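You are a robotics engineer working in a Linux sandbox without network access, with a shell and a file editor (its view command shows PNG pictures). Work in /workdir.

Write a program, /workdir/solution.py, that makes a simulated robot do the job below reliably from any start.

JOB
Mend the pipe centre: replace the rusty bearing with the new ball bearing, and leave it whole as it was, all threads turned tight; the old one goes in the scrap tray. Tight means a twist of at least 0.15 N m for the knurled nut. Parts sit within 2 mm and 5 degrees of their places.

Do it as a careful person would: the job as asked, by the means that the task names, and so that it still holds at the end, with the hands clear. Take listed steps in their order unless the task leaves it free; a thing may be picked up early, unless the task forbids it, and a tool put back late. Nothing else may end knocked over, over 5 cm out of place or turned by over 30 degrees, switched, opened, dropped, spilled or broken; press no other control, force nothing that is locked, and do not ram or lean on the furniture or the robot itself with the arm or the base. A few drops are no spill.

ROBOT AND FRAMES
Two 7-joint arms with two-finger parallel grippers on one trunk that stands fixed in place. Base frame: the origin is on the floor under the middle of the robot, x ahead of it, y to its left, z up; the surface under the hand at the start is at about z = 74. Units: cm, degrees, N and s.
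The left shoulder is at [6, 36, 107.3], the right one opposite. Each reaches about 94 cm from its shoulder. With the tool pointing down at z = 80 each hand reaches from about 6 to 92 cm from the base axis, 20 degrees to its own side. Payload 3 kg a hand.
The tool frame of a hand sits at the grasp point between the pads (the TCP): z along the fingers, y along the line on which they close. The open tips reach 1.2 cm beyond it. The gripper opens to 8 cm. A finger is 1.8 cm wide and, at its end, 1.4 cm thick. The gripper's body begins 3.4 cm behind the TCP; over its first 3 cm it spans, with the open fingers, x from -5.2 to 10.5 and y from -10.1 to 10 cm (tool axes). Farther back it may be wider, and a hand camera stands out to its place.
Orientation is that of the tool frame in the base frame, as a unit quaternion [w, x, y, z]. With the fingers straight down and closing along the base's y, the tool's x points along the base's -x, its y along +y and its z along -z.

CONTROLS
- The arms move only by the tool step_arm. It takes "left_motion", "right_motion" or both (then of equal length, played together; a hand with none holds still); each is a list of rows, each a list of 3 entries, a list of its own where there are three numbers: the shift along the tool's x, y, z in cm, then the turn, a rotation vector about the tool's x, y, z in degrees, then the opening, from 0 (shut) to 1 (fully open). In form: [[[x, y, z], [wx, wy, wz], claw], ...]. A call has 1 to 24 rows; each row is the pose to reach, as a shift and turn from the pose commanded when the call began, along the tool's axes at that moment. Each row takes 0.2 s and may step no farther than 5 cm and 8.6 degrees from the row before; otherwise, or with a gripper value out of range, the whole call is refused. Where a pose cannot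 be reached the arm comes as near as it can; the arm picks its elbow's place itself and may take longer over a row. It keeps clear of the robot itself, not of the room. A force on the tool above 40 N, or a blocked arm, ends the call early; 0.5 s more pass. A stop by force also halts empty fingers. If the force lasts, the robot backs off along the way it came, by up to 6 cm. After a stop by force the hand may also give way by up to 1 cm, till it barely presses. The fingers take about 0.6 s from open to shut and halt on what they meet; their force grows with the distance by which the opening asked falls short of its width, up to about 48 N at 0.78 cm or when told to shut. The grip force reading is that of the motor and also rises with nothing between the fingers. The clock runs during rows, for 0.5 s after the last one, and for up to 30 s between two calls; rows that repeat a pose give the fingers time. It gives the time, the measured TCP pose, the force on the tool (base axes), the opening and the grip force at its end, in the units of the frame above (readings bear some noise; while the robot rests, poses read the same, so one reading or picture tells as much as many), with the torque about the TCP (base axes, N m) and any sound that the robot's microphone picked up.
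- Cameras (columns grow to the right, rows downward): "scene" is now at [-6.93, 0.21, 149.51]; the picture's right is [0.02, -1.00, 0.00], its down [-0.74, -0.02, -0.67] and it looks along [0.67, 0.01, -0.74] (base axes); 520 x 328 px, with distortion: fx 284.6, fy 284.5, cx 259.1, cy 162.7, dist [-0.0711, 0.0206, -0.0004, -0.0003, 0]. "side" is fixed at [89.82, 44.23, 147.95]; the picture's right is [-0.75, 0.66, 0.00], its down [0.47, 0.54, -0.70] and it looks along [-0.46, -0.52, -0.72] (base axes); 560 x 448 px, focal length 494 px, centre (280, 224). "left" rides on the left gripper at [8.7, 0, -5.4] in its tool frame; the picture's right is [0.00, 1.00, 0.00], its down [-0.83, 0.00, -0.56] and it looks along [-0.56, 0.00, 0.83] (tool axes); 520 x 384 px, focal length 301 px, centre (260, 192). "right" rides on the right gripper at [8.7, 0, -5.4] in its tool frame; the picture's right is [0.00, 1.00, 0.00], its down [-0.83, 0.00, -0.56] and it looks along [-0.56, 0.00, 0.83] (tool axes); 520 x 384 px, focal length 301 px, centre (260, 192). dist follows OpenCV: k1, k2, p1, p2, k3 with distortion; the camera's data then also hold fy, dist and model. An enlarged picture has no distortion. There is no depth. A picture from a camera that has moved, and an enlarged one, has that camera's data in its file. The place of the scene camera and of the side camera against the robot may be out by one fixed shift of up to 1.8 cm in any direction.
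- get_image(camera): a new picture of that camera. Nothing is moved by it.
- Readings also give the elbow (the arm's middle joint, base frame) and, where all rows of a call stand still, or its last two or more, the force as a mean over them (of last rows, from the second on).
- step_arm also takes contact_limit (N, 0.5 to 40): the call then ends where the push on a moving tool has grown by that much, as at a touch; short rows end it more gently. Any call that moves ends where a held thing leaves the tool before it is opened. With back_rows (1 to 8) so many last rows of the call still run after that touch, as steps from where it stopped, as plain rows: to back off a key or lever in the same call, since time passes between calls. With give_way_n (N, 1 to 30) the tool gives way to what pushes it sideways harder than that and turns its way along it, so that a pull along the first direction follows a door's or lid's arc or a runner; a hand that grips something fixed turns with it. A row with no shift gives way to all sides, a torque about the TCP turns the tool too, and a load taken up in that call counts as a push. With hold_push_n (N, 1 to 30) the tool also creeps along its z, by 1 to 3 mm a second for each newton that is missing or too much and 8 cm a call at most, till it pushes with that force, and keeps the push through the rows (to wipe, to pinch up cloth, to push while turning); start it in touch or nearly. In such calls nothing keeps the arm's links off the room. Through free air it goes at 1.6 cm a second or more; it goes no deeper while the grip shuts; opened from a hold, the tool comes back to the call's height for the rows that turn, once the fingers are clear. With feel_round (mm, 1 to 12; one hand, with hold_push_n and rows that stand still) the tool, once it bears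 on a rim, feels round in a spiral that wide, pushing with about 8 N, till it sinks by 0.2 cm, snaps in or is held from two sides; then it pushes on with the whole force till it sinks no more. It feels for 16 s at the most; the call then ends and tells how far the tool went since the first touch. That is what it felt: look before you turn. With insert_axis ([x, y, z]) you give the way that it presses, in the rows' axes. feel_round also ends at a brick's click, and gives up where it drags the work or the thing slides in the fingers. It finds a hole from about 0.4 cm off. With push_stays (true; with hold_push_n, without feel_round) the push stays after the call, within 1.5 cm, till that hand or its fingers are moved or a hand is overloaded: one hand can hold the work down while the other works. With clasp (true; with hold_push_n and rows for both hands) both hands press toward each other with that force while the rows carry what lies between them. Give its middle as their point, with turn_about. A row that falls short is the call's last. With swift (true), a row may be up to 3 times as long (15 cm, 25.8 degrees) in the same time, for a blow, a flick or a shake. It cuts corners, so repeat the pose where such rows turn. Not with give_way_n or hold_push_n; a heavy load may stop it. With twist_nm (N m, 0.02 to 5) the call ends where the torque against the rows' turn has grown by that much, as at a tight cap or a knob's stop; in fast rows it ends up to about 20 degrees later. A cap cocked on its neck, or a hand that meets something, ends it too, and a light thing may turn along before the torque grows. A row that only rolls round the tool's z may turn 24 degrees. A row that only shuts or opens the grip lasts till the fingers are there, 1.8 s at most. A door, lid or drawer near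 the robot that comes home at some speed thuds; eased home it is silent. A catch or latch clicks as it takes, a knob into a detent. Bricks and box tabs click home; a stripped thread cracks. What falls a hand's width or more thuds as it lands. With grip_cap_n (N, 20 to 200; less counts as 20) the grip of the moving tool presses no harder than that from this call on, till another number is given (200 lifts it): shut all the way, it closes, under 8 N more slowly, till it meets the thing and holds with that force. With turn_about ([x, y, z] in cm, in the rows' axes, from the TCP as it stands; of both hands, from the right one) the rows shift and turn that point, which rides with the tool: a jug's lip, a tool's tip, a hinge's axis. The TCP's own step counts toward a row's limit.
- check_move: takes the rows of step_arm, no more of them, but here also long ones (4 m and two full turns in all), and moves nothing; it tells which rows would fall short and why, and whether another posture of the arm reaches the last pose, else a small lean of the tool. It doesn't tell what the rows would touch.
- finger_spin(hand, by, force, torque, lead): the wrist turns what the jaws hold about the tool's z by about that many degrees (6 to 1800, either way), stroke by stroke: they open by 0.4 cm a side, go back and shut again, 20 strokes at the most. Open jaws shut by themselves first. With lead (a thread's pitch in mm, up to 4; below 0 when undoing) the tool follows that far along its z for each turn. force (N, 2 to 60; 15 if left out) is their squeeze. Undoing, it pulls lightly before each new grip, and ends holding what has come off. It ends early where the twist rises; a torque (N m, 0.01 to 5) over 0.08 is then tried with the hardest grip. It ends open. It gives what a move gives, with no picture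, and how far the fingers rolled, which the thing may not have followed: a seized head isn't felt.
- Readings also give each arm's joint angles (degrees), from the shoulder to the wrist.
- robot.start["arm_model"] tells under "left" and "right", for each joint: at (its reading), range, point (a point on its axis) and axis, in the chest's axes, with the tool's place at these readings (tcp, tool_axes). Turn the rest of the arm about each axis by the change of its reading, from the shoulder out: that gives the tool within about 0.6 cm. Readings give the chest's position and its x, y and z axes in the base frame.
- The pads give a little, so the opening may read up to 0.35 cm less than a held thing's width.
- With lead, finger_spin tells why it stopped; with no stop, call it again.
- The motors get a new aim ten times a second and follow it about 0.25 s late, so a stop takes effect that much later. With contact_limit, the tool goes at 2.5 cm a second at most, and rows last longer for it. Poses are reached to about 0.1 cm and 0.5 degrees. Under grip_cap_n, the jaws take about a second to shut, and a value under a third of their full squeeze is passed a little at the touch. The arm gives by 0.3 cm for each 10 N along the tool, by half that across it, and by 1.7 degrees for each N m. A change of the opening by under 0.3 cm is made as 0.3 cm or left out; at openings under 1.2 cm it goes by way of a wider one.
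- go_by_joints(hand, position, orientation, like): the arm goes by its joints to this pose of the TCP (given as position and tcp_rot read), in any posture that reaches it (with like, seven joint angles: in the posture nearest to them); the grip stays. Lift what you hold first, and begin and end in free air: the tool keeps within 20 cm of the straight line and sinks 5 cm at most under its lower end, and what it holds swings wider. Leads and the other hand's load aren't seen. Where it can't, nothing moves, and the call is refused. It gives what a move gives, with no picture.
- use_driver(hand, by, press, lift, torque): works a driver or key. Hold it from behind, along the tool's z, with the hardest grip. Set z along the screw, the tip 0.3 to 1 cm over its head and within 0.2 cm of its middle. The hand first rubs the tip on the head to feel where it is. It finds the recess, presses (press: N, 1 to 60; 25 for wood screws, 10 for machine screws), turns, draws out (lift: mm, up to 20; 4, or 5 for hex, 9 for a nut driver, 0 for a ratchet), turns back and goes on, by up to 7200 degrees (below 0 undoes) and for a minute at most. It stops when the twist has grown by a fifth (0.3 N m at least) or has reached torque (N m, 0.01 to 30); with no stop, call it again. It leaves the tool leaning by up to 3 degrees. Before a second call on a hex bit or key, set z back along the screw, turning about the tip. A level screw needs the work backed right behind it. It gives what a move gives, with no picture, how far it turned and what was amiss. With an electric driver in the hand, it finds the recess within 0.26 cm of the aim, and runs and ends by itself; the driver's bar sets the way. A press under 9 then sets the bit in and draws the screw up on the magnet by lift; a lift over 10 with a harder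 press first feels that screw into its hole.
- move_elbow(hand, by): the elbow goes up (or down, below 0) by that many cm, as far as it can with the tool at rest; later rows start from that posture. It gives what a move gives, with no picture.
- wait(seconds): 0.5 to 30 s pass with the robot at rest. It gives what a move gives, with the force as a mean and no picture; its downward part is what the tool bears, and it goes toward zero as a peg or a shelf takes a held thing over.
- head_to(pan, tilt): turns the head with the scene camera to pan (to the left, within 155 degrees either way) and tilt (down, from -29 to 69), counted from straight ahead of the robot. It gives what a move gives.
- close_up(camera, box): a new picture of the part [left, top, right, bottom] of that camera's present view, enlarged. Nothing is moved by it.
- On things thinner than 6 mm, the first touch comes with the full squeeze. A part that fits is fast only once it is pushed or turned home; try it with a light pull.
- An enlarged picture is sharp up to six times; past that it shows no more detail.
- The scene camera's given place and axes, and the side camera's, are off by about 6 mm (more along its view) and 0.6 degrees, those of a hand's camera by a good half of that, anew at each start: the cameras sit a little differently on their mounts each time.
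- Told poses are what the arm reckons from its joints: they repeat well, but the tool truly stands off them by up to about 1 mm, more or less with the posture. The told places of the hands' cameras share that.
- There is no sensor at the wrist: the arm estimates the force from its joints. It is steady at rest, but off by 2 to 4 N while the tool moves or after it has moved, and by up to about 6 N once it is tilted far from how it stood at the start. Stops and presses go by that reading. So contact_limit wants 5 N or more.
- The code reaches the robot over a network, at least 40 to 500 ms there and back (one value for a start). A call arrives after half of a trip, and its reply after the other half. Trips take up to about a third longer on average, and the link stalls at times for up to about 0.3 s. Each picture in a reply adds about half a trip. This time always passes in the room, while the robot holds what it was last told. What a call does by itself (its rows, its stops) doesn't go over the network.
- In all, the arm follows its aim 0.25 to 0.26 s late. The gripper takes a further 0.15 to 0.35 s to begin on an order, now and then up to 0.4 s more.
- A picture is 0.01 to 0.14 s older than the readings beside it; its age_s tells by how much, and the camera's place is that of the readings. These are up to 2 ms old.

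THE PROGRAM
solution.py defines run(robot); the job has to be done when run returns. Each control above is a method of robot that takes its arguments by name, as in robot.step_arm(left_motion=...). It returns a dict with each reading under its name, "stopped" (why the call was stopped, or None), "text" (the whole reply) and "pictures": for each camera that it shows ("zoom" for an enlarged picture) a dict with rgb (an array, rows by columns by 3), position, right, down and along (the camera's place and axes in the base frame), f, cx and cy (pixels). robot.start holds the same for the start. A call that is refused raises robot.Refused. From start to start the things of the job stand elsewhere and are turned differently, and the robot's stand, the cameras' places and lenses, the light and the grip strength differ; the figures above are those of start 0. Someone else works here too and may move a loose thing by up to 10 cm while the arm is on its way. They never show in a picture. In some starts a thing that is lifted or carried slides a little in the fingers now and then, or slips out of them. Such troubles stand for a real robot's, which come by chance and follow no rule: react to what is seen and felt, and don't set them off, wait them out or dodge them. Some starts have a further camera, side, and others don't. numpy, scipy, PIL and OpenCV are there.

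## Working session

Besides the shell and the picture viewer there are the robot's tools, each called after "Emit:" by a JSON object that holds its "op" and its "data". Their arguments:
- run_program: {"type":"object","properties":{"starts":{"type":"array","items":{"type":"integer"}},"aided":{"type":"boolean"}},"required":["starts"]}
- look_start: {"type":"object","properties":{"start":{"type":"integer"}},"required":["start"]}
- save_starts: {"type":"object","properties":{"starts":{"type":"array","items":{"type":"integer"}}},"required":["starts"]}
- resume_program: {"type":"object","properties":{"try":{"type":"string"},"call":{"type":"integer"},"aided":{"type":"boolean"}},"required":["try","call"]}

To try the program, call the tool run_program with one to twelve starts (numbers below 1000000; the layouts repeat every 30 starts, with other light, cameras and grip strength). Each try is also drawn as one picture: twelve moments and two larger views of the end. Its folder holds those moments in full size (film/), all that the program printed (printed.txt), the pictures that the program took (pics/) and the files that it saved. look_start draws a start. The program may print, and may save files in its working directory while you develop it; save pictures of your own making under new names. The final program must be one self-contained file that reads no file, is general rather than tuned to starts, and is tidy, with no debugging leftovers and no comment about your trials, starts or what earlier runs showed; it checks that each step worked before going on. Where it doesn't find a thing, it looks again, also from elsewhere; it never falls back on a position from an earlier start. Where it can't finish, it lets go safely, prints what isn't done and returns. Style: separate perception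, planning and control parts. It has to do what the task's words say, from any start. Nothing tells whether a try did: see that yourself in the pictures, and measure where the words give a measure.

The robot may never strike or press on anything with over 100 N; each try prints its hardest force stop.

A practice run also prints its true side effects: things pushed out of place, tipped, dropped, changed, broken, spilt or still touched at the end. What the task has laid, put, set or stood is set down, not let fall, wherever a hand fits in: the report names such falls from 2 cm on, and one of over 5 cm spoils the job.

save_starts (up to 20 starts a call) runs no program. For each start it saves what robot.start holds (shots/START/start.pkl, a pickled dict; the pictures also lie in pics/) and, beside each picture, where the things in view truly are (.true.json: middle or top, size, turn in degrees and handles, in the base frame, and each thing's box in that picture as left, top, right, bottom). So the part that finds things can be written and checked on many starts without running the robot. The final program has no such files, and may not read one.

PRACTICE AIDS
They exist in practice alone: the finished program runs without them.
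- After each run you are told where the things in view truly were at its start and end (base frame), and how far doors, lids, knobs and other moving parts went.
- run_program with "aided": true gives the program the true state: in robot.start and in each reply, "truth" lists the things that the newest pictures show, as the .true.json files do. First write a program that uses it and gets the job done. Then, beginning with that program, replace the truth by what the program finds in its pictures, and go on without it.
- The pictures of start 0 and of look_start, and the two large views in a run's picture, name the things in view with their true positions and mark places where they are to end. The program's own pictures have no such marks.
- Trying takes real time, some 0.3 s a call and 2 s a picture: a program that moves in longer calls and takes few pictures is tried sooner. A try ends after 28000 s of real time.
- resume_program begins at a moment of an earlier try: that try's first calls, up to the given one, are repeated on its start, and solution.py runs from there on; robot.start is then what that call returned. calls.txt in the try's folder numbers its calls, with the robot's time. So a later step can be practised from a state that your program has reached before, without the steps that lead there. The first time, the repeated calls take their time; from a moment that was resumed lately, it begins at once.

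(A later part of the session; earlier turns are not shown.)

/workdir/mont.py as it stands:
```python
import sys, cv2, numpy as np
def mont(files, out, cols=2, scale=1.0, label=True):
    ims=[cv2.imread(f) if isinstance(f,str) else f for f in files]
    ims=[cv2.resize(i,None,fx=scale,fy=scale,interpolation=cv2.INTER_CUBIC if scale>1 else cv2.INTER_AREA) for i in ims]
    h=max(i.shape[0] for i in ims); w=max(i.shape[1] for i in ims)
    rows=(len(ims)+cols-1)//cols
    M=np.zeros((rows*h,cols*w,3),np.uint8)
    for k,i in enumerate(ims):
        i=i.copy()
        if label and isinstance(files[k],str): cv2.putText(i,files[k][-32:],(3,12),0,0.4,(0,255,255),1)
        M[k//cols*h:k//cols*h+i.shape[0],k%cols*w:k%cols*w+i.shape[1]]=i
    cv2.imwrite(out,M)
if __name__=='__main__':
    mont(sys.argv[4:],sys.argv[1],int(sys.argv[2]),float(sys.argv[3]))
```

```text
   LOST knurled nut [41.47  2.86 89.63]
   FIND knurled nut {'name': 'knurled nut', 'centre': [41.5, -42.0, 104.9], 'size': [2.6, 2.6, 1.4], 'yaw': -1.0, 'tilt': 90, 'foot_top_z': [103.3, 106.5]}
Traceback (most recent call last):
  File "solution.py", line 189, in run
    retry(robot,a,'knurled nut',S,lambda:fit('knurled nut',86.5,89.7))
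    ~~~~~^^^^^^^^^^^^^^^^^^^^^^^^^^^^^^^^^^^^^^^^^^^^^^^^^^^^^^^^^^^^^
  File "solution.py", line 160, in retry
    if not held: pick(robot,a,name,find(robot,a,name),S)
                                   ~~~~^^^^^^^^^^^^^^
  File "solution.py", line 127, in find
    if t is None or t['tilt']>10: raise RuntimeError('cannot')
                                  ^^^^^^^^^^^^^^^^^^^^^^^^^^^^
RuntimeError: cannot

start 10: the program ran to its end; ended at 643 s after 234 calls; force stops 0; side effects: none; picture: runs/012_start10/film.png
truly, at the start (base frame, cm): ball bearing middle [45.2, -22.4, 76.5], turned -122.0 degrees; cone head middle [57.0, 0.0, 82.8], turned -90.0 degrees; knurled nut middle [57.0, 0.0, 86.3], turned -90.0 degrees; scrap top [55.0, 25.0, 74.4], turned -87.0 degrees; leaflet middle [76.9, -9.7, 87.3], turned -78.0 degrees; scrap tray middle [55.0, 25.0, 75.4], turned -87.0 degrees; bearing carton middle [45.2, -22.4, 75.0], turned -128.0 degrees; lid middle [92.0, -50.0, 89.3], turned -90.0 degrees
truly, at the end (base frame, cm): ball bearing middle [57.0, 0.0, 83.1], turned -120.0 degrees; cone head middle [57.0, 0.0, 82.8], turned -90.0 degrees; knurled nut middle [57.0, 0.0, 86.3], turned 88.0 degrees; rusty bearing middle [55.0, 25.2, 74.9], turned -90.0 degrees; scrap top [55.0, 25.2, 74.4], turned -87.0 degrees; bearing carton middle [45.2, -22.4, 75.0], turned -128.0 degrees; scrap tray middle [55.0, 25.2, 75.4], turned -87.0 degrees
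.2 p=[57.07 -0.03 87.79] rv=[ 0.11 -0.23  0.11] w=2.52 g=37.0 F=[-0.7 -1.4  4.7] T=[ 0.02  0.09 -0.03] 
   SHORT -0.01999999999999602
[spin] t=517.5 p=[57.   -0.02 87.43] rv=[  -0.      1.18 -100.22] w=4.05 g=0.1 F=[ 0.1  0.5 -0.6] T=[-0.06 -0.23 -0.06] 
      ['fingers rolled: 1000.0', 'strokes: 7']
   T knurled nut [57.0, 0.0, 86.8] 168.0 0 [86.1, 87.5]
[spin] t=580.0 p=[57.01 -0.01 87.08] rv=[   0.65    1.31 -100.8 ] w=3.95 g=0.1 F=[ 0.3 -0.3 -2. ] T=[ 0.13 -0.1   0.03] 
      ['fingers rolled: 900.0', 'strokes: 6']
   T knurled nut [57.0, 0.0, 86.4] -13.0 0 [85.7, 87.1]
[spin] t=601.7 p=[57.   -0.02 87.1 ] rv=[  1.32   0.72 -61.08] w=3.95 g=0.1 F=[ 0.   0.  -1.9] T=[-0.03 -0.11 -0.08] 
      ['fingers rolled: 80.0', 'strokes: 2']
   T knurled nut [57.0, 0.0, 86.4] -93.0 0 [85.7, 87.1]
   INHAND run_nut knurled nut (array([0. , 0. , 0.7]), 0) w 3.95
[centre] t=607.6 p=[56.91 -0.   86.94] rv=[   0.31    1.88 -151.61] w=3.95 g=0.1 F=[ 1.   1.2 -0.6] T=[-0.09 -0.05  0.04] 
[shut] t=608.9 p=[56.95 -0.04 86.95] rv=[   0.31    1.72 -151.64] w=2.52 g=36.9 F=[ 1.5  0.  -1.6] T=[-0.2  -0.12  0.  ] 
[twist] t=614.4 p=[56.96  0.04 86.93] rv=[  0.74  -1.91 136.66] w=2.52 g=37.0 F=[2.1 2.3 0.1] T=[ 0.    0.14 -0.06] 
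   T knurled nut [57.0, 0.0, 86.3] -165.0 0 [85.6, 87.0]
[twist] t=620.4 p=[57.04  0.03 86.91] rv=[ 1.09 -1.09 64.42] w=2.52 g=37.2 F=[1.6 1.8 0.8] T=[ 0.14 -0.4  -0.04] 
   T knurled nut [57.0, 0.0, 86.3] 122.0 0 [85.6, 87.0]
[twist] t=627.9 p=[56.93 -0.   86.88] rv=[ 1.03  0.11 -7.  ] w=2.52 g=37.2 F=[-0.2  2.3 -0.6] T=[-0.27 -0.24  0.13] 
   T knurled nut [57.0, 0.0, 86.3] 88.0 0 [85.6, 87.0]
[more] t=629.0 p=[56.93 -0.   86.88] rv=[ 1.15  0.57 -9.98] w=2.52 g=37.1 F=[-0.7  2.2 -0.1] T=[-0.19 -0.17  0.07] 
   T knurled nut [57.0, 0.0, 86.3] 88.0 0 [85.6, 87.0]
[more] t=630.1 p=[56.93  0.01 86.88] rv=[  1.15   0.46 -13.33] w=2.48 g=36.8 F=[-0.4  1.   0. ] T=[-0.07 -0.21 -0.05] 
   T knurled nut [57.0, 0.0, 86.3] 88.0 0 [85.6, 87.0]
[more] t=631.2 p=[56.92  0.01 86.87] rv=[  1.03   0.34 -16.1 ] w=2.48 g=37.1 F=[ 1.   1.3 -0.7] T=[-0.13 -0.08  0.07] 
   T knurled nut [57.0, 0.0, 86.3] 88.0 0 [85.6, 87.0]
[wait] t=632.5 p=[56.92  0.01 86.87] rv=[  0.92   0.34 -16.21] w=2.48 g=37.0 F=[ 0.8  1.  -0.5] T=[-0.12 -0.05  0.01] 
[open] t=633.6 p=[56.92 -0.   86.86] rv=[  1.26   0.46 -16.55] w=4.37 g=0.1 F=[ 0.4  0.6 -0.9] T=[-0.03 -0.09 -0.12] 
[wait] t=634.8 p=[56.91  0.01 86.86] rv=[  1.26   0.46 -16.55] w=4.37 g=0.0 F=[ 0.1  0.7 -0.9] T=[-0.05 -0.12 -0.11]

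start 11: the program ran to its end; ended at 627 s after 234 calls; force stops 0; side effects: none; picture: runs/012_start11/film.png
truly, at the start (base frame, cm): ball bearing middle [59.5, -28.0, 76.5], turned -126.0 degrees; cone head middle [62.0, -5.0, 82.8], turned -90.0 degrees; knurled nut middle [62.0, -5.0, 86.3], turned -90.0 degrees; scrap top [60.0, 20.0, 74.4], turned -87.0 degrees; scrap tray middle [60.0, 20.0, 75.4], turned -87.0 degrees; bearing carton middle [59.5, -28.0, 75.0], turned -132.0 degrees
truly, at the end (base frame, cm): ball bearing middle [62.0, -5.0, 83.1], turned -126.0 degrees; cone head middle [62.0, -5.0, 82.8], turned -85.0 degrees; knurled nut middle [62.0, -5.0, 86.3], turned 73.0 degrees; rusty bearing middle [60.0, 20.0, 74.9], turned -82.0 degrees; scrap top [60.0, 20.0, 74.4], turned -87.0 degrees; bearing carton middle [59.5, -28.0, 75.0], turned -132.0 degrees; scrap tray middle [60.0, 20.0, 75.4], turned -87.0 degrees
5116
[spin] t=506.0 p=[61.97 -4.94 87.45] rv=[  -0.     -0.65 -100.55] w=3.88 g=0.1 F=[-3.   1.2 -2.2] T=[-0.07 -0.28  0.09] 
      ['fingers rolled: 1000.0', 'strokes: 7']
   T knurled nut [62.0, -5.0, 86.8] 155.0 0 [86.1, 87.5]
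[spin] t=570.6 p=[61.94 -5.01 87.13] rv=[  -0.65   -0.26 -100.71] w=3.88 g=0.0 F=[-1.3  1.2 -0.5] T=[-0.18 -0.25  0.08] 
      ['fingers rolled: 900.0', 'strokes: 6']
   T knurled nut [62.0, -5.0, 86.4] -25.0 0 [85.7, 87.1]
[spin] t=592.2 p=[61.96 -4.96 87.08] rv=[ -0.96   0.12 -60.92] w=3.88 g=0.1 F=[-2.3  0.2 -1.6] T=[-0.01 -0.27  0.21] 
      ['fingers rolled: 80.0', 'strokes: 2']
   T knurled nut [62.0, -5.0, 86.4] -106.0 0 [85.7, 87.1]
   INHAND run_nut knurled nut (array([-0.05,  0.03,  0.68]), 0) w 3.88
[centre] t=597.6 p=[61.96 -4.96 86.97] rv=[  -0.47   -0.94 -152.7 ] w=3.88 g=0.0 F=[-2.7  0.9 -1.5] T=[-0.13 -0.42  0.05] 
[shut] t=598.8 p=[61.97 -4.99 86.91] rv=[  -0.94   -0.94 -152.34] w=2.45 g=44.1 F=[-2.3 -0.7  1. ] T=[-0.05 -0.45  0.07] 
[twist] t=604.2 p=[61.97 -4.97 86.87] rv=[  0.44   0.73 135.69] w=2.45 g=44.2 F=[-4.1  0.1  0.1] T=[-0.05 -0.46  0.13] 
   T knurled nut [62.0, -5.0, 86.3] -178.0 0 [85.6, 87.0]
[twist] t=609.7 p=[61.98 -4.96 86.85] rv=[ 0.    0.72 63.44] w=2.45 g=44.0 F=[-1.7  0.2 -1.6] T=[ 0.04 -0.27  0.12] 
   T knurled nut [62.0, -5.0, 86.3] 110.0 0 [85.6, 87.0]
[twist] t=613.6 p=[61.99 -4.97 86.86] rv=[-0.35  0.46 25.54] w=2.45 g=44.1 F=[-3.6 -1.2  0.1] T=[ 0.05 -0.38  0.1 ] 
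      ['stopped in row 14 (right hand): the torque grew by the amount asked; the commanded pose is now the measured one']
   T knurled nut [62.0, -5.0, 86.3] 73.0 0 [85.6, 87.0]
[more] t=614.7 p=[61.99 -4.96 86.86] rv=[-0.23  0.46 23.65] w=2.45 g=43.6 F=[-2.7 -0.4 -2. ] T=[-0.01 -0.42  0.74] 
   T knurled nut [62.0, -5.0, 86.3] 73.0 0 [85.6, 87.0]
[more] t=615.7 p=[62.   -4.97 86.87] rv=[-0.23  0.46 20.28] w=2.49 g=44.2 F=[-3.6  1.  -0.4] T=[-0.13 -0.43  0.65] 
   T knurled nut [62.0, -5.0, 86.3] 73.0 0 [85.6, 87.0]
[more] t=616.8 p=[62.   -4.97 86.87] rv=[-0.11  0.46 17.25] w=2.51 g=44.3 F=[-2.8 -0.8 -0.9] T=[ 0.   -0.38  0.46] 
   T knurled nut [62.0, -5.0, 86.3] 73.0 0 [85.6, 87.0]
[wait] t=617.9 p=[62.   -4.97 86.87] rv=[-0.12  0.46 17.14] w=2.51 g=43.8 F=[-3.  -0.6 -0.9] T=[ 0.01 -0.38  0.48] 
[open] t=619.0 p=[62.   -4.96 86.87] rv=[-0.23  0.46 16.55] w=4.41 g=0.0 F=[-3.5 -0.4 -0.6] T=[ 0.02 -0.41  0.13] 
[wait] t=620.1 p=[62.   -4.96 86.87] rv=[-0.23  0.46 16.55] w=4.41 g=0.1 F=[-3.4 -0.5 -0.5] T=[ 0.03 -0.4   0.13]

start 12: the program ran to its end; ended at 603 s after 234 calls; force stops 0; side effects: none; picture: runs/012_start12/film.png
truly, at the start (base frame, cm): ball bearing middle [71.1, -20.8, 76.5], turned -114.0 degrees; cone head middle [62.0, -10.0, 82.8], turned -90.0 degrees; knurled nut middle [62.0, -10.0, 86.3], turned -90.0 degrees; scrap top [60.0, 15.0, 74.4], turned -87.0 degrees; scrap tray middle [60.0, 15.0, 75.4], turned -87.0 degrees; bearing carton middle [71.1, -20.8, 75.0], turned -120.0 degrees
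truly, at the end (base frame, cm): ball bearing middle [62.0, -10.0, 83.1], turned -114.0 degrees; cone head middle [62.0, -10.0, 82.8], turned -90.0 degrees; knurled nut middle [62.0, -10.0, 86.3], turned 91.0 degrees; rusty bearing middle [59.9, 15.0, 74.9], turned -90.0 degrees; scrap top [60.0, 15.0, 74.4], turned -87.0 degrees; scrap tray middle [60.0, 15.0, 75.4], turned -87.0 degrees
. ] T=[-0.16  0.2  -0.08] 
   SHORT -1.4210854715202004e-14
[spin] t=478.5 p=[ 61.98 -10.04  87.47] rv=[   0.27    0.4  -110.36] w=3.94 g=0.1 F=[-0.3  0.7 -0.3] T=[-0.1  -0.29  0.01] 
      ['fingers rolled: 1010.0', 'strokes: 7']
   T knurled nut [62.0, -10.0, 86.8] 164.0 0 [86.1, 87.5]
[spin] t=541.8 p=[ 61.96 -10.07  87.1 ] rv=[   0.4     0.27 -110.62] w=3.98 g=0.0 F=[ 1.8  0.3 -1.1] T=[-0.3   0.07  0.05] 
      ['fingers rolled: 900.0', 'strokes: 6']
   T knurled nut [62.0, -10.0, 86.4] -7.0 0 [85.7, 87.1]
[spin] t=563.2 p=[ 61.96 -10.02  87.08] rv=[  0.84  -0.12 -60.67] w=3.88 g=0.2 F=[ 1.  -1.8 -0.1] T=[ 0.07 -0.04  0.02] 
      ['fingers rolled: 70.0', 'strokes: 2']
   T knurled nut [62.0, -10.0, 86.4] -77.0 0 [85.7, 87.1]
   INHAND run_nut knurled nut (array([-0.01,  0.04,  0.68]), 0) w 3.88
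[centre] t=568.0 p=[62.02 -9.99 86.95] rv=[   0.49    0.98 -161.  ] w=3.88 g=0.1 F=[-1.2  0.5  0.5] T=[-0.15 -0.16 -0.06] 
[shut] t=570.0 p=[ 62.03 -10.    86.96] rv=[   0.49    0.82 -161.  ] w=2.52 g=37.9 F=[-2.1 -2.2  1.1] T=[-0.1  -0.24 -0.02] 
[twist] t=575.3 p=[ 61.99 -10.05  86.92] rv=[ -0.28  -0.57 127.13] w=2.52 g=38.7 F=[ 0.9 -5.5  1.5] T=[-0.14 -0.03 -0.17] 
   T knurled nut [62.0, -10.0, 86.3] -149.0 0 [85.6, 87.0]
[twist] t=582.7 p=[ 61.94 -10.06  86.9 ] rv=[ 0.24 -0.6  55.18] w=2.52 g=37.6 F=[-0.1 -6.   0.7] T=[-0.25 -0.01 -0.03] 
   T knurled nut [62.0, -10.0, 86.3] 139.0 0 [85.6, 87.0]
[twist] t=590.0 p=[ 62.01 -10.04  86.89] rv=[  0.46  -0.34 -16.21] w=2.45 g=38.1 F=[ 0.2 -4.3  0.4] T=[-0.39 -0.03  0.34] 
   T knurled nut [62.0, -10.0, 86.3] 91.0 0 [85.6, 87.0]
[more] t=591.0 p=[ 62.02 -10.05  86.89] rv=[  0.46  -0.35 -19.11] w=2.48 g=38.2 F=[ 4.  -4.4 -0.1] T=[-0.31 -0.17  0.29] 
   T knurled nut [62.0, -10.0, 86.3] 91.0 0 [85.6, 87.0]
[more] t=591.9 p=[ 62.01 -10.04  86.9 ] rv=[  0.46  -0.35 -22.15] w=2.48 g=37.9 F=[ 1.3 -5.5  0.8] T=[-0.16  0.1   0.21] 
   T knurled nut [62.0, -10.0, 86.3] 91.0 0 [85.6, 87.0]
[more] t=592.9 p=[ 61.99 -10.04  86.9 ] rv=[  0.35  -0.23 -25.65] w=2.52 g=37.7 F=[ 2.3 -5.4  1.1] T=[-0.21  0.13  0.2 ] 
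   T knurled nut [62.0, -10.0, 86.3] 91.0 0 [85.6, 87.0]
[wait] t=593.9 p=[ 62.   -10.04  86.9 ] rv=[  0.23  -0.12 -25.65] w=2.52 g=38.0 F=[ 2.2 -5.7  0.9] T=[-0.13  0.15  0.14] 
[open] t=595.5 p=[ 61.99 -10.04  86.9 ] rv=[  0.23  -0.12 -25.65] w=4.39 g=0.0 F=[ 2.6 -1.   0.1] T=[ 0.04  0.13 -0.02] 
[wait] t=596.6 p=[ 61.99 -10.04  86.9 ] rv=[  0.23  -0.12 -25.65] w=4.39 g=0.1 F=[ 2.6 -1.1  0.1] T=[ 0.07  0.11 -0.02]

start 14: the program ran to its end; ended at 650 s after 234 calls; force stops 0; side effects: none; picture: runs/012_start14/film.png
truly, at the start (base frame, cm): ball bearing middle [44.2, -20.4, 76.5], turned -88.0 degrees; cone head middle [57.0, -10.0, 82.8], turned -90.0 degrees; knurled nut middle [57.0, -10.0, 86.3], turned -90.0 degrees; scrap top [55.0, 15.0, 74.4], turned -87.0 degrees; scrap tray middle [55.0, 15.0, 75.4], turned -87.0 degrees; bearing carton middle [44.2, -20.4, 75.0], turned -94.0 degrees; leaflet middle [87.1, -5.4, 87.3], turned -93.0 degrees
truly, at the end (base frame, cm): ball bearing middle [57.0, -10.0, 83.1], turned -89.0 degrees; cone head middle [57.0, -10.0, 82.8], turned -90.0 degrees; knurled nut middle [57.0, -10.0, 86.3], turned -106.0 degrees; rusty bearing middle [55.0, 14.9, 74.9], turned -91.0 degrees; scrap top [55.0, 15.0, 74.4], turned -87.0 degrees; bearing carton middle [44.2, -20.4, 75.0], turned -94.0 degrees; scrap tray middle [55.0, 15.0, 75.4], turned -87.0 degrees
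3] rv=[  -0.13    0.81 -110.77] w=3.89 g=0.2 F=[ 0.5  0.8 -1.6] T=[-0.15  0.04 -0.03] 
      ['fingers rolled: 1010.0', 'strokes: 7']
   T knurled nut [57.0, -10.0, 86.8] -35.0 0 [86.1, 87.5]
[spin] t=589.4 p=[ 57.02 -10.06  87.3 ] rv=[   0.13    0.81 -111.76] w=3.89 g=0.0 F=[ 0.4  0.4 -2. ] T=[-0.09 -0.15 -0.04] 
      ['fingers rolled: 900.0', 'strokes: 6']
   T knurled nut [57.0, -10.0, 86.4] 144.0 0 [85.7, 87.1]
[spin] t=611.4 p=[ 57.   -10.    87.23] rv=[  0.48   0.6  -61.49] w=3.89 g=0.1 F=[ 1.   0.2 -1. ] T=[-0.09  0.09  0.02] 
      ['fingers rolled: 70.0', 'strokes: 2']
   T knurled nut [57.0, -10.0, 86.4] 74.0 0 [85.7, 87.1]
   INHAND run_nut knurled nut (array([-0.01, -0.  ,  0.83]), 0) w 3.89
[centre] t=616.8 p=[ 56.95 -10.02  86.92] rv=[  -0.17    1.32 -163.31] w=3.89 g=0.1 F=[ 1.9 -1.7  0.1] T=[ 0.07  0.16 -0.02] 
[shut] t=618.1 p=[ 56.96 -10.01  86.92] rv=[  -0.17    1.32 -163.31] w=2.53 g=41.9 F=[ 1.9 -1.5  0.4] T=[ 0.05  0.15 -0.03] 
[twist] t=623.5 p=[56.98 -9.97 86.89] rv=[  0.7   -0.99 124.82] w=2.53 g=41.4 F=[ 0.   0.1 -0.3] T=[-0.03  0.01 -0.14] 
   T knurled nut [57.0, -10.0, 86.3] 2.0 0 [85.6, 87.0]
[twist] t=630.2 p=[ 57.04 -10.    86.86] rv=[ 0.71 -0.24 52.62] w=2.53 g=41.8 F=[1.4 1.  1.6] T=[-0.3  -0.09 -0.11] 
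   T knurled nut [57.0, -10.0, 86.3] -71.0 0 [85.6, 87.0]
[twist] t=636.4 p=[ 57.03 -10.03  86.83] rv=[ 0.46  0.34 -2.18] w=2.46 g=41.8 F=[0.4 0.5 0.6] T=[-0.04  0.03 -0.11] 
      ['stopped in row 20 (right hand): the torque grew by the amount asked; the commanded pose is now the measured one']
   T knurled nut [57.0, -10.0, 86.3] -106.0 0 [85.6, 87.0]
[more] t=637.5 p=[ 57.03 -10.03  86.83] rv=[ 0.34  0.34 -3.9 ] w=2.46 g=41.9 F=[ 0.9 -0.1  0.3] T=[-0.04  0.08  0.62] 
   T knurled nut [57.0, -10.0, 86.3] -106.0 0 [85.6, 87.0]
[more] t=638.6 p=[ 57.02 -10.03  86.83] rv=[ 0.57  0.23 -7.22] w=2.48 g=41.7 F=[0.6 1.9 1.6] T=[-0.32  0.04  0.32] 
   T knurled nut [57.0, -10.0, 86.3] -106.0 0 [85.6, 87.0]
[more] t=639.6 p=[ 57.03 -10.03  86.83] rv=[  0.23   0.11 -10.33] w=2.51 g=42.4 F=[0.5 1.7 0.5] T=[-0.22  0.14  0.4 ] 
   T knurled nut [57.0, -10.0, 86.3] -106.0 0 [85.6, 87.0]
[wait] t=640.8 p=[ 57.03 -10.03  86.83] rv=[  0.34   0.11 -10.44] w=2.51 g=41.7 F=[0.8 1.3 0.4] T=[-0.23  0.11  0.38] 
[open] t=642.0 p=[ 57.03 -10.03  86.84] rv=[  0.34   0.   -10.91] w=4.42 g=0.1 F=[0.4 1.2 0.1] T=[-0.11  0.13 -0.04] 
[wait] t=643.2 p=[ 57.03 -10.03  86.83] rv=[  0.23   0.11 -10.91] w=4.42 g=0.1 F=[0.4 1.2 0.1] T=[-0.12  0.12 -0.03]

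start 31: the program ran to its end; ended at 723 s after 254 calls; force stops 0; side effects: none; picture: runs/012_start31/film.png
truly, at the start (base frame, cm): ball bearing middle [55.2, -10.2, 76.5], turned -79.0 degrees; cone head middle [62.0, 0.0, 82.8], turned -90.0 degrees; knurled nut middle [62.0, 0.0, 86.3], turned -90.0 degrees; scrap top [60.0, 25.0, 74.4], turned -87.0 degrees; bearing carton middle [55.2, -10.2, 75.0], turned -85.0 degrees; leaflet middle [79.6, -7.7, 87.3], turned -81.0 degrees; scrap tray middle [60.0, 25.0, 75.4], turned -87.0 degrees
truly, at the end (base frame, cm): ball bearing middle [62.0, 0.0, 83.1], turned -76.0 degrees; cone head middle [62.0, 0.0, 82.8], turned -91.0 degrees; knurled nut middle [62.0, 0.0, 86.3], turned 74.0 degrees; rusty bearing middle [59.9, 25.1, 74.9], turned -90.0 degrees; scrap top [60.0, 25.0, 74.4], turned -87.0 degrees; scrap tray middle [60.0, 25.0, 75.4], turned -87.0 degrees
 SHORT -0.05000000000001137
[spin] t=594.6 p=[62.01 -0.07 87.58] rv=[ -0.38  -0.89 -90.97] w=3.88 g=0.1 F=[-1.1 -1.7 -0.5] T=[ 0.34 -0.15  0.19] 
      ['fingers rolled: 990.0', 'strokes: 7']
   T knurled nut [62.0, 0.0, 86.8] 164.0 0 [86.1, 87.5]
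[spin] t=658.7 p=[62.01 -0.08 87.35] rv=[ -0.77  -0.51 -91.94] w=3.88 g=0.0 F=[-2.7 -1.6  1.9] T=[ 0.11 -0.3   0.03] 
      ['fingers rolled: 900.0', 'strokes: 6']
   T knurled nut [62.0, 0.0, 86.4] -17.0 0 [85.7, 87.1]
[spin] t=681.3 p=[62.04 -0.07 87.31] rv=[ -0.6    0.   -61.85] w=3.88 g=0.0 F=[-1.1 -0.3 -0.6] T=[ 0.04 -0.31  0.09] 
      ['fingers rolled: 90.0', 'strokes: 2']
   T knurled nut [62.0, 0.0, 86.4] -107.0 0 [85.7, 87.1]
   INHAND run_nut knurled nut (array([0.09, 0.01, 0.91]), 0) w 3.88
[centre] t=688.2 p=[62.02  0.02 86.97] rv=[  -0.31   -0.61 -145.81] w=3.88 g=0.0 F=[-2.2 -0.8  0.5] T=[ 0.04 -0.19  0.08] 
[shut] t=689.7 p=[62.04 -0.01 86.97] rv=[  -0.46   -0.46 -145.81] w=2.48 g=46.0 F=[-0.5 -2.1  0.9] T=[ 0.14 -0.12  0.08] 
[twist] t=695.3 p=[62.05 -0.09 86.98] rv=[  0.45   0.75 142.08] w=2.45 g=45.7 F=[-2.2 -6.   4.3] T=[ 0.26 -0.11  0.23] 
   T knurled nut [62.0, 0.0, 86.3] -176.0 0 [85.6, 87.0]
[twist] t=701.0 p=[62.   -0.09 86.96] rv=[-0.12  0.73 70.05] w=2.45 g=45.7 F=[-4.9 -7.   3.9] T=[ 0.2  -0.28  0.18] 
   T knurled nut [62.0, 0.0, 86.3] 113.0 0 [85.6, 87.0]
[twist] t=705.5 p=[62.08  0.   86.97] rv=[-0.23  0.23 26.01] w=2.45 g=45.9 F=[-0.9 -0.9  1.2] T=[-0.06 -0.14  0.02] 
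      ['stopped in row 17 (right hand): the torque grew by the amount asked; the commanded pose is now the measured one']
   T knurled nut [62.0, 0.0, 86.3] 74.0 0 [85.6, 87.0]
[more] t=706.9 p=[62.09 -0.01 86.98] rv=[-0.23  0.35 23.54] w=2.45 g=46.1 F=[-1.2  0.   0.9] T=[-0.18 -0.02  0.5 ] 
   T knurled nut [62.0, 0.0, 86.3] 74.0 0 [85.6, 87.0]
[more] t=708.1 p=[62.1  -0.01 86.98] rv=[-0.23  0.46 20.73] w=2.48 g=46.0 F=[-2.8 -2.1  1.4] T=[ 0.07 -0.16  0.47] 
   T knurled nut [62.0, 0.0, 86.3] 74.0 0 [85.6, 87.0]
[more] t=709.4 p=[62.1  -0.01 86.98] rv=[-0.12  0.46 17.49] w=2.5 g=46.5 F=[-2.4 -2.4  0.2] T=[ 0.23 -0.42  0.38] 
   T knurled nut [62.0, 0.0, 86.3] 74.0 0 [85.6, 87.0]
[wait] t=710.8 p=[62.1  -0.01 86.98] rv=[-0.23  0.46 17.38] w=2.5 g=46.1 F=[-2.6 -2.   0.1] T=[ 0.22 -0.4   0.31] 
[open] t=712.3 p=[62.07 -0.02 86.94] rv=[-0.23  0.12 16.91] w=4.4 g=0.1 F=[-2.5 -1.7  1.1] T=[ 0.24 -0.37  0.04] 
[wait] t=713.6 p=[62.07 -0.02 86.95] rv=[-0.23  0.12 16.91] w=4.4 g=0.1 F=[-2.5 -1.7  1.1] T=[ 0.24 -0.37  0.04]
```

```bash
cd /workdir; ls; ls dev runs; cat dev/lib.py; cat dev/e8.py; cat dev/show.py; nproc; free -g
```

```text
__pycache__
dev
mont.py
pics
runs
shots
solution.py
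start0
dev:
e1.py
e2.py
e3.py
e4.py
e5.py
e6.py
e7.py
e8.py
lib.py
show.py

runs:
001_start0
003_start0
004_start0
005_start0
006_start0
007_start0
008_start0
009_start0
010_start0
011_start1
011_start13
011_start2
012_start10
012_start11
012_start12
012_start14
012_start3
012_start31
012_start4
012_start5
012_start6
012_start7
012_start8
012_start9
import numpy as np, pickle, cv2, time
T0=time.time(); CALLS=[0]
def guard():
    CALLS[0]+=1
    if CALLS[0]>500 or time.time()-T0>1500: raise RuntimeError('budget')
from scipy.spatial.transform import Rotation as Rot
np.set_printoptions(precision=2, suppress=True, linewidth=160)
def quat2R(q): return Rot.from_quat([q[1],q[2],q[3],q[0]]).as_matrix()
def down(yaw=0.0):
    return Rot.from_euler('z',yaw,degrees=True).as_matrix() @ np.diag([-1.,1,-1])
class Arm:
    def __init__(s, robot, side):
        s.r=robot; s.side=side; s.last=robot.start; s.claw=None
        s.take(robot.start); s.claw=min(1,s.w/8) if s.w>7.5 else 0.0
    def take(s, rep, tag=None):
        k=s.side; guard()
        if k+'_position' in rep:
            s.p=np.array(rep[k+'_position'],float); s.R=quat2R(rep[k+'_tcp_rot']); s.w=rep[k+'_gripper_width']
            s.F=np.array(rep[k+'_wrist_force']); s.T=np.array(rep[k+'_wrist_torque']); s.g=rep[k+'_grasp_force']; s.j=rep[k+'_joint angles']
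        s.last=rep
        if tag:
            rv=Rot.from_matrix(s.R@down().T).as_rotvec(degrees=True)
            print(f"[{tag}] t={rep.get('clock')} p={s.p} rv={rv} w={s.w} g={s.g} F={s.F} T={s.T} ")
            extra=[l for l in rep['text'].split('\n') if not l.startswith(('left_','right_','clock','chest','head pan','left joints','right joints'))]
            if extra: print('     ',extra)
        return rep
    def rows(s, rows, tag=None, **kw):
        s.claw=rows[-1][2]
        return s.take(s.r.step_arm(**{s.side+'_motion':rows}, **kw), tag)
    def turn_to(s, R):
        rel=s.R.T@R
        roll=np.degrees(np.arctan2(rel[1,0]-rel[0,1],rel[0,0]+rel[1,1]))
        sign=1 if s.side=='right' else -1
        return min((roll-360,roll,roll+360),key=lambda t:abs(s.j[6]+sign*t+45))
    def go(s, p, R=None, claw=None, step=3.0, astep=8.0, hold=0, tag=None, **kw):
        claw=s.claw if claw is None else claw
        if R is None: R=s.R
        else:
            for _ in range(3):
                t=s.turn_to(R)
                if abs(t)<45: break
                t=np.clip(t,-170,170); n=int(np.ceil(abs(t)/20))
                s.rows([[[0,0,0],[0,0,float(t*(i+1)/n)],float(s.claw)] for i in range(n)],tag)
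        for _ in range(3):
            d=s.R.T@(np.asarray(p,float)-s.p); rv=Rot.from_matrix(s.R.T@R).as_rotvec(degrees=True)
            n=max(1,int(np.ceil(np.linalg.norm(d)/step)),int(np.ceil(np.linalg.norm(rv)/astep)))
            m=min(n,24-hold)
            rows=[[(d*(i+1)/n).tolist(),(rv*(i+1)/n).tolist(),float(claw)] for i in range(m)]
            rep=s.rows(rows+[rows[-1]]*hold,tag,**kw)
            if 'out of reach' in rep['text']: raise RuntimeError('reach')
            if m==n or rep['stopped']: return rep
    def grip(s, claw, n=1, tag=None, **kw):
        return s.rows([[[0,0,0],[0,0,0],float(claw)]]*n,tag,**kw)
def project(pic, P):
    d=np.asarray(P,float)-pic['position']
    z=d@pic['along']; x=(d@pic['right'])/z; y=(d@pic['down'])/z
    if 'dist' in pic:
        k1,k2,p1,p2,k3=pic['dist']; r2=x*x+y*y; g=1+k1*r2+k2*r2*r2+k3*r2**3
        x,y=x*g+2*p1*x*y+p2*(r2+2*x*x), y*g+p1*(r2+2*y*y)+2*p2*x*y
    return np.stack([pic['cx']+pic['f']*x, pic['cy']+pic.get('fy',pic['f'])*y],-1)
def save(pic,name):
    cv2.imwrite(name+'.png',pic['rgb'][...,::-1]); pickle.dump(pic,open(name+'.pkl','wb'))
def zoom(robot, cam, pic, P, half, name):
    u=project(pic,P); z=(np.asarray(P)-pic['position'])@pic['along']; h=half*pic['f']/z
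    H,W=pic['rgb'].shape[:2]
    box=[max(0,u[0]-h*W/H),max(0,u[1]-h),min(W,u[0]+h*W/H),min(H,u[1]+h)]
    r=robot.close_up(camera=cam,box=[int(round(b)) for b in box]); save(r['pictures']['zoom'],name); return r
def truth(rep):
    return {t['name']:t for t in rep.get('truth',[])}
def ptruth(rep):
    for t in rep.get('truth',[]): print('   T',t['name'],t.get('centre',t.get('top')),t['size'],t.get('yaw'),t.get('tilt'),t.get('foot_top_z'))

def look(robot,a,c,name,half=3,names=None):
    r=robot.get_image(camera=a.side); pic=r['pictures'][a.side]; save(pic,name); 
    r=zoom(robot,a.side,pic,c,half,name+'_z'); ptruth(r,names)
def ptruth(rep,names=None):
    for t in rep.get('truth',[]):
        if any(n in t['name'] for n in (names or ['ing','cone','nut'])) and 'carton' not in t['name']: print('   T',t['name'],t.get('centre',t.get('top')),t.get('yaw'),t.get('tilt'),t.get('foot_top_z'))
def vert(a,dz,step=0.3,tag=None,**kw):
    d=a.R.T@np.array([0,0,dz]); n=int(np.ceil(abs(dz)/step))
    return a.rows([[(d*(i+1)/n).tolist(),[0,0,0],a.claw] for i in range(n)],tag,**kw)
SEQ=[0]; SS=[]
def shot(robot,a,name,P=None,half=3.0,cam=None):
    cam=cam or a.side
    r=robot.get_image(camera=cam); pic=r['pictures'][cam]; guard()
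    rec=dict(full=pic,truth=r['truth'],p=a.p,R=a.R,w=a.w,side=a.side)
    if P is not None:
        u=project(pic,P); z=(np.asarray(P)-pic['position'])@pic['along']; h=half*pic['f']/z
        H,W=pic['rgb'].shape[:2]; w=h*W/H
        l=np.clip(u[0]-w,0,max(0,W-2*w)); t=np.clip(u[1]-h,0,max(0,H-2*h))
        r2=robot.close_up(camera=cam,box=[int(l),int(t),int(min(W,l+2*w)),int(min(H,t+2*h))]); rec['zoom']=r2['pictures']['zoom']
    SEQ[0]+=1; pickle.dump(rec,open(f'{SEQ[0]:02d}_{name}.pkl','wb'))
    return r
def where(rep,name,near=None):
    c=[t for t in rep['truth'] if t['name']==name]
    if name=='ball bearing': c=[t for t in c if abs(t['centre'][2]-80.9)>0.15]
    return c[0] if c else None
def inhand(robot,a,name,tag):
    r=shot(robot,a,tag,a.p+[0,0,-0.6],3.2); t=where(r,name)
    print('   INHAND',tag,name,None if t is None else (a.R.T@(np.array(t['centre'])-a.p),t['tilt']),'w',a.w)
    return t
PARK={'left':[42,42,105],'right':[42,-42,105]}
def park(a):
    if a.p[2]<95: vert(a,95-a.p[2],2)
    a.go(PARK[a.side],down())
def roll_to(a,j):
    for _ in range(2):
        t=(j-a.j[6])*(1 if a.side=='right' else -1)
        if abs(t)<3: break
        t=np.clip(t,-175,175); n=int(np.ceil(abs(t)/20))
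        a.rows([[[0,0,0],[0,0,float(t*(i+1)/n)],float(a.claw)] for i in range(n)])
def calib(robot,a,c):
    a.go([c[0],c[1],103],down(),claw=1); shot(robot,a,a.side+'_high',[c[0],c[1],85],6)
    a.go([c[0],c[1],95],down()); shot(robot,a,a.side+'_mid',[c[0],c[1],86],3.5)
    a.go([c[0],c[1],89.5],down())
    for j in (-165,-75,15,100):
        roll_to(a,j); shot(robot,a,a.side+'_cal',[c[0],c[1],86.3],2.6)
class Lost(Exception): pass
def chk(a,r):
    if a.w<1.5 or (r['stopped'] and 'left the tool' in r['stopped']): raise Lost()
GR={'knurled nut':(0.6,0.6),'cone head':(0.72,1),'rusty bearing':(0.78,0.7),'ball bearing':(0.8,0.7)}
def find(robot,a,name):
    park(a); r=shot(robot,a,'scene',[SS[0][0]-3,SS[0][1],74],24,cam='scene'); t=where(r,name)
    if t is None:
        park(a); r=shot(robot,a,'scene',cam='scene'); t=where(r,name)
    print('   FIND',name,t)
    if t is None or t['tilt']>10: raise RuntimeError('cannot')
    return np.array(t['centre'])
def pick(robot,a,name,c,S):
    dz,op=GR[name]; d=c[:2]-S[:2]; yaw=0
    if 3<np.linalg.norm(d)<12.3 and abs(d[0])<8: yaw=90*np.sign(d[1])*-1*-1 if False else (-90 if d[1]>0 else 90)
    a.grip(op)
    if a.p[2]<91: vert(a,91-a.p[2],1.5)
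    a.go([c[0],c[1],max(91,c[2]+8)],down(yaw))
    r=shot(robot,a,'far_'+name[:4],c,5); t=where(r,name); print('   SEEN',t and t['centre']); c=np.array(t['centre']) if t else c
    a.go([c[0],c[1],max(c[2]+dz+4.5,89.5 if np.linalg.norm(d)<3 else 0)],down(yaw))
    r=shot(robot,a,'near_'+name[:4],c,3.5); t=where(r,name); print('   SEEN',t and t['centre']); c=np.array(t['centre']) if t else c
    a.go([c[0],c[1],c[2]+dz],down(yaw),step=0.8,contact_limit=12,tag='at')
    a.grip(0,tag='shut',grip_cap_n=200)
    inhand(robot,a,name,'grip_'+name[:4])
def carry(robot,a,name,xy,zc):
    r=vert(a,zc-a.p[2],0.7,'lift'); chk(a,r)
    r=a.go([xy[0],xy[1],zc],down(),tag='carry'); chk(a,r)
    return inhand(robot,a,name,'held_'+name[:4])
def put(robot,a,name,t,xy,z):
    off=np.array(t['centre'])-a.p; h=t['size'][2]/2
    r=a.go([xy[0],xy[1],z+h-off[2]+1.0],down(),tag='lower',step=0.5,contact_limit=15); chk(a,r)
    inhand(robot,a,name,'low_'+name[:4])
    vert(a,-1.4,0.1,'touch',contact_limit=8)
    a.grip(GR[name][1]); vert(a,5,1); shot(robot,a,'put_'+name[:4],[xy[0],xy[1],z+h],3.5)
def insert(robot,a,name,t,S,z):
    off=np.array(t['centre'])-a.p; h=t['size'][2]/2
    zt=z+h-off[2]
    r=a.go([S[0]-off[0],S[1]-off[1],86.9+h-off[2]],down(),step=0.5,tag='onto'); chk(a,r)
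    if a.p[2]-zt>4: vert(a,zt+3.8-a.p[2],0.3,'down',contact_limit=10)
    vert(a,zt-0.3-a.p[2],0.2,'seat',contact_limit=10); print('   SHORT',a.p[2]-zt)
def retry(robot,a,name,S,fn,held=False):
    for k in range(3):
        try:
            if not held: pick(robot,a,name,find(robot,a,name),S)
            return fn()
        except Lost:
            print('   LOST',name,a.p); held=False; a.take(robot.wait(seconds=2)); shot(robot,a,'lost')
    raise RuntimeError('lost thrice')
def run(robot):
    T=truth(robot.start); S=np.array(T['knurled nut']['centre']); C=np.array(T['bearing carton']['centre'])
    a=Arm(robot,'right'); l=Arm(robot,'left'); SS.append(S)
    park(l); park(a); shot(robot,a,'scene',[S[0]-3,S[1],74],24,cam='scene')
    calib(robot,l,S); park(l); calib(robot,a,S)
    a.go([S[0],S[1],89.5],down(),claw=0.55); a.go([S[0],S[1],86.9],down(),step=0.7,contact_limit=12,tag='at nut')
    for k in range(6):
        r=a.take(robot.finger_spin(hand='right',by=-1800,force=35,lead=-1.5),'spin')
        if r['stopped']: break
    a.grip(0,tag='firm',grip_cap_n=200); inhand(robot,a,'knurled nut','off_nut')
    nut=S[:2]+[-13,3]; cone=S[:2]+[-15,15]
    retry(robot,a,'knurled nut',S,lambda:put(robot,a,'knurled nut',carry(robot,a,'knurled nut',nut,89.7),nut,74),True)
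    retry(robot,a,'cone head',S,lambda:put(robot,a,'cone head',carry(robot,a,'cone head',cone,91.5),cone,74))
    park(a)
    def scrap():
        r=shot(robot,l,'scene',cam='scene'); t=where(r,'scrap tray') or T['scrap tray']; xy=t['centre'][:2]
        put(robot,l,'rusty bearing',carry(robot,l,'rusty bearing',xy,89.5),xy,74.4)
    retry(robot,l,'rusty bearing',S,scrap); park(l)
    def fit(name,z,zc):
        insert(robot,a,name,carry(robot,a,name,S,zc),S,z)
    retry(robot,a,'ball bearing',S,lambda:fit('ball bearing',82.6,89.5))
    a.grip(0.7); vert(a,89.5-a.p[2],1); shot(robot,a,'on_ball',[S[0],S[1],84],3.5)
    retry(robot,a,'cone head',S,lambda:fit('cone head',80.2,91.5))
    a.grip(1); vert(a,89.5-a.p[2],1); shot(robot,a,'on_cone',[S[0],S[1],84.5],3.5)
    retry(robot,a,'knurled nut',S,lambda:fit('knurled nut',86.5,89.7))
    tot=0
    for k in range(6):
        r=a.take(robot.finger_spin(hand='right',by=min(1800,1980-tot),force=20,lead=1.5),'spin'); tot+=r['fingers rolled']; ptruth(r,['nut'])
        if r['stopped'] or tot>1970: break
    a.claw=0.5; inhand(robot,a,'knurled nut','run_nut')
    roll_to(a,-170); a.go([S[0],S[1],86.95],tag='centre')
    a.grip(0,tag='shut',grip_cap_n=200)
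    for k in range(3):
        r=a.rows([[[0,0,0.15*3*(i+1)/360],[0,0,3*(i+1)],0] for i in range(24)],tag='twist',twist_nm=0.5); ptruth(r,['nut'])
        if r['stopped']: break
    for k in range(3):
        r=a.rows([[[0,0,0],[0,0,1.5],0],[[0,0,0],[0,0,3],0]],tag='more'); ptruth(r,['nut'])
    a.take(robot.wait(seconds=0.5),'wait'); a.grip(0.55,tag='open'); a.take(robot.wait(seconds=0.5),'wait')
    vert(a,89.5-a.p[2],1); shot(robot,a,'done',[S[0],S[1],86.3],2.6); park(a); shot(robot,a,'scene',[S[0]-3,S[1],74],24,cam='scene')
import sys,pickle,cv2,numpy as np,os
sys.path.insert(0,'/workdir')
from mont import mont
key,cols,sc=sys.argv[1],int(sys.argv[2]),float(sys.argv[3])
ims=[]
for f in sys.argv[4:]:
    r=pickle.load(open(f,'rb')); im=r.get(key,r['full'])['rgb'][...,::-1].copy()
    cv2.putText(im,os.path.basename(os.path.dirname(f))[4:]+' '+os.path.basename(f)[:-4],(3,16),0,0.6,(0,255,255),1); ims.append(im)
mont(ims,'/tmp/m.png',cols,sc)
2
               total        used        free      shared  buff/cache   available
Mem:               3           0           2           0           0           3
Swap:              0           0           0
```

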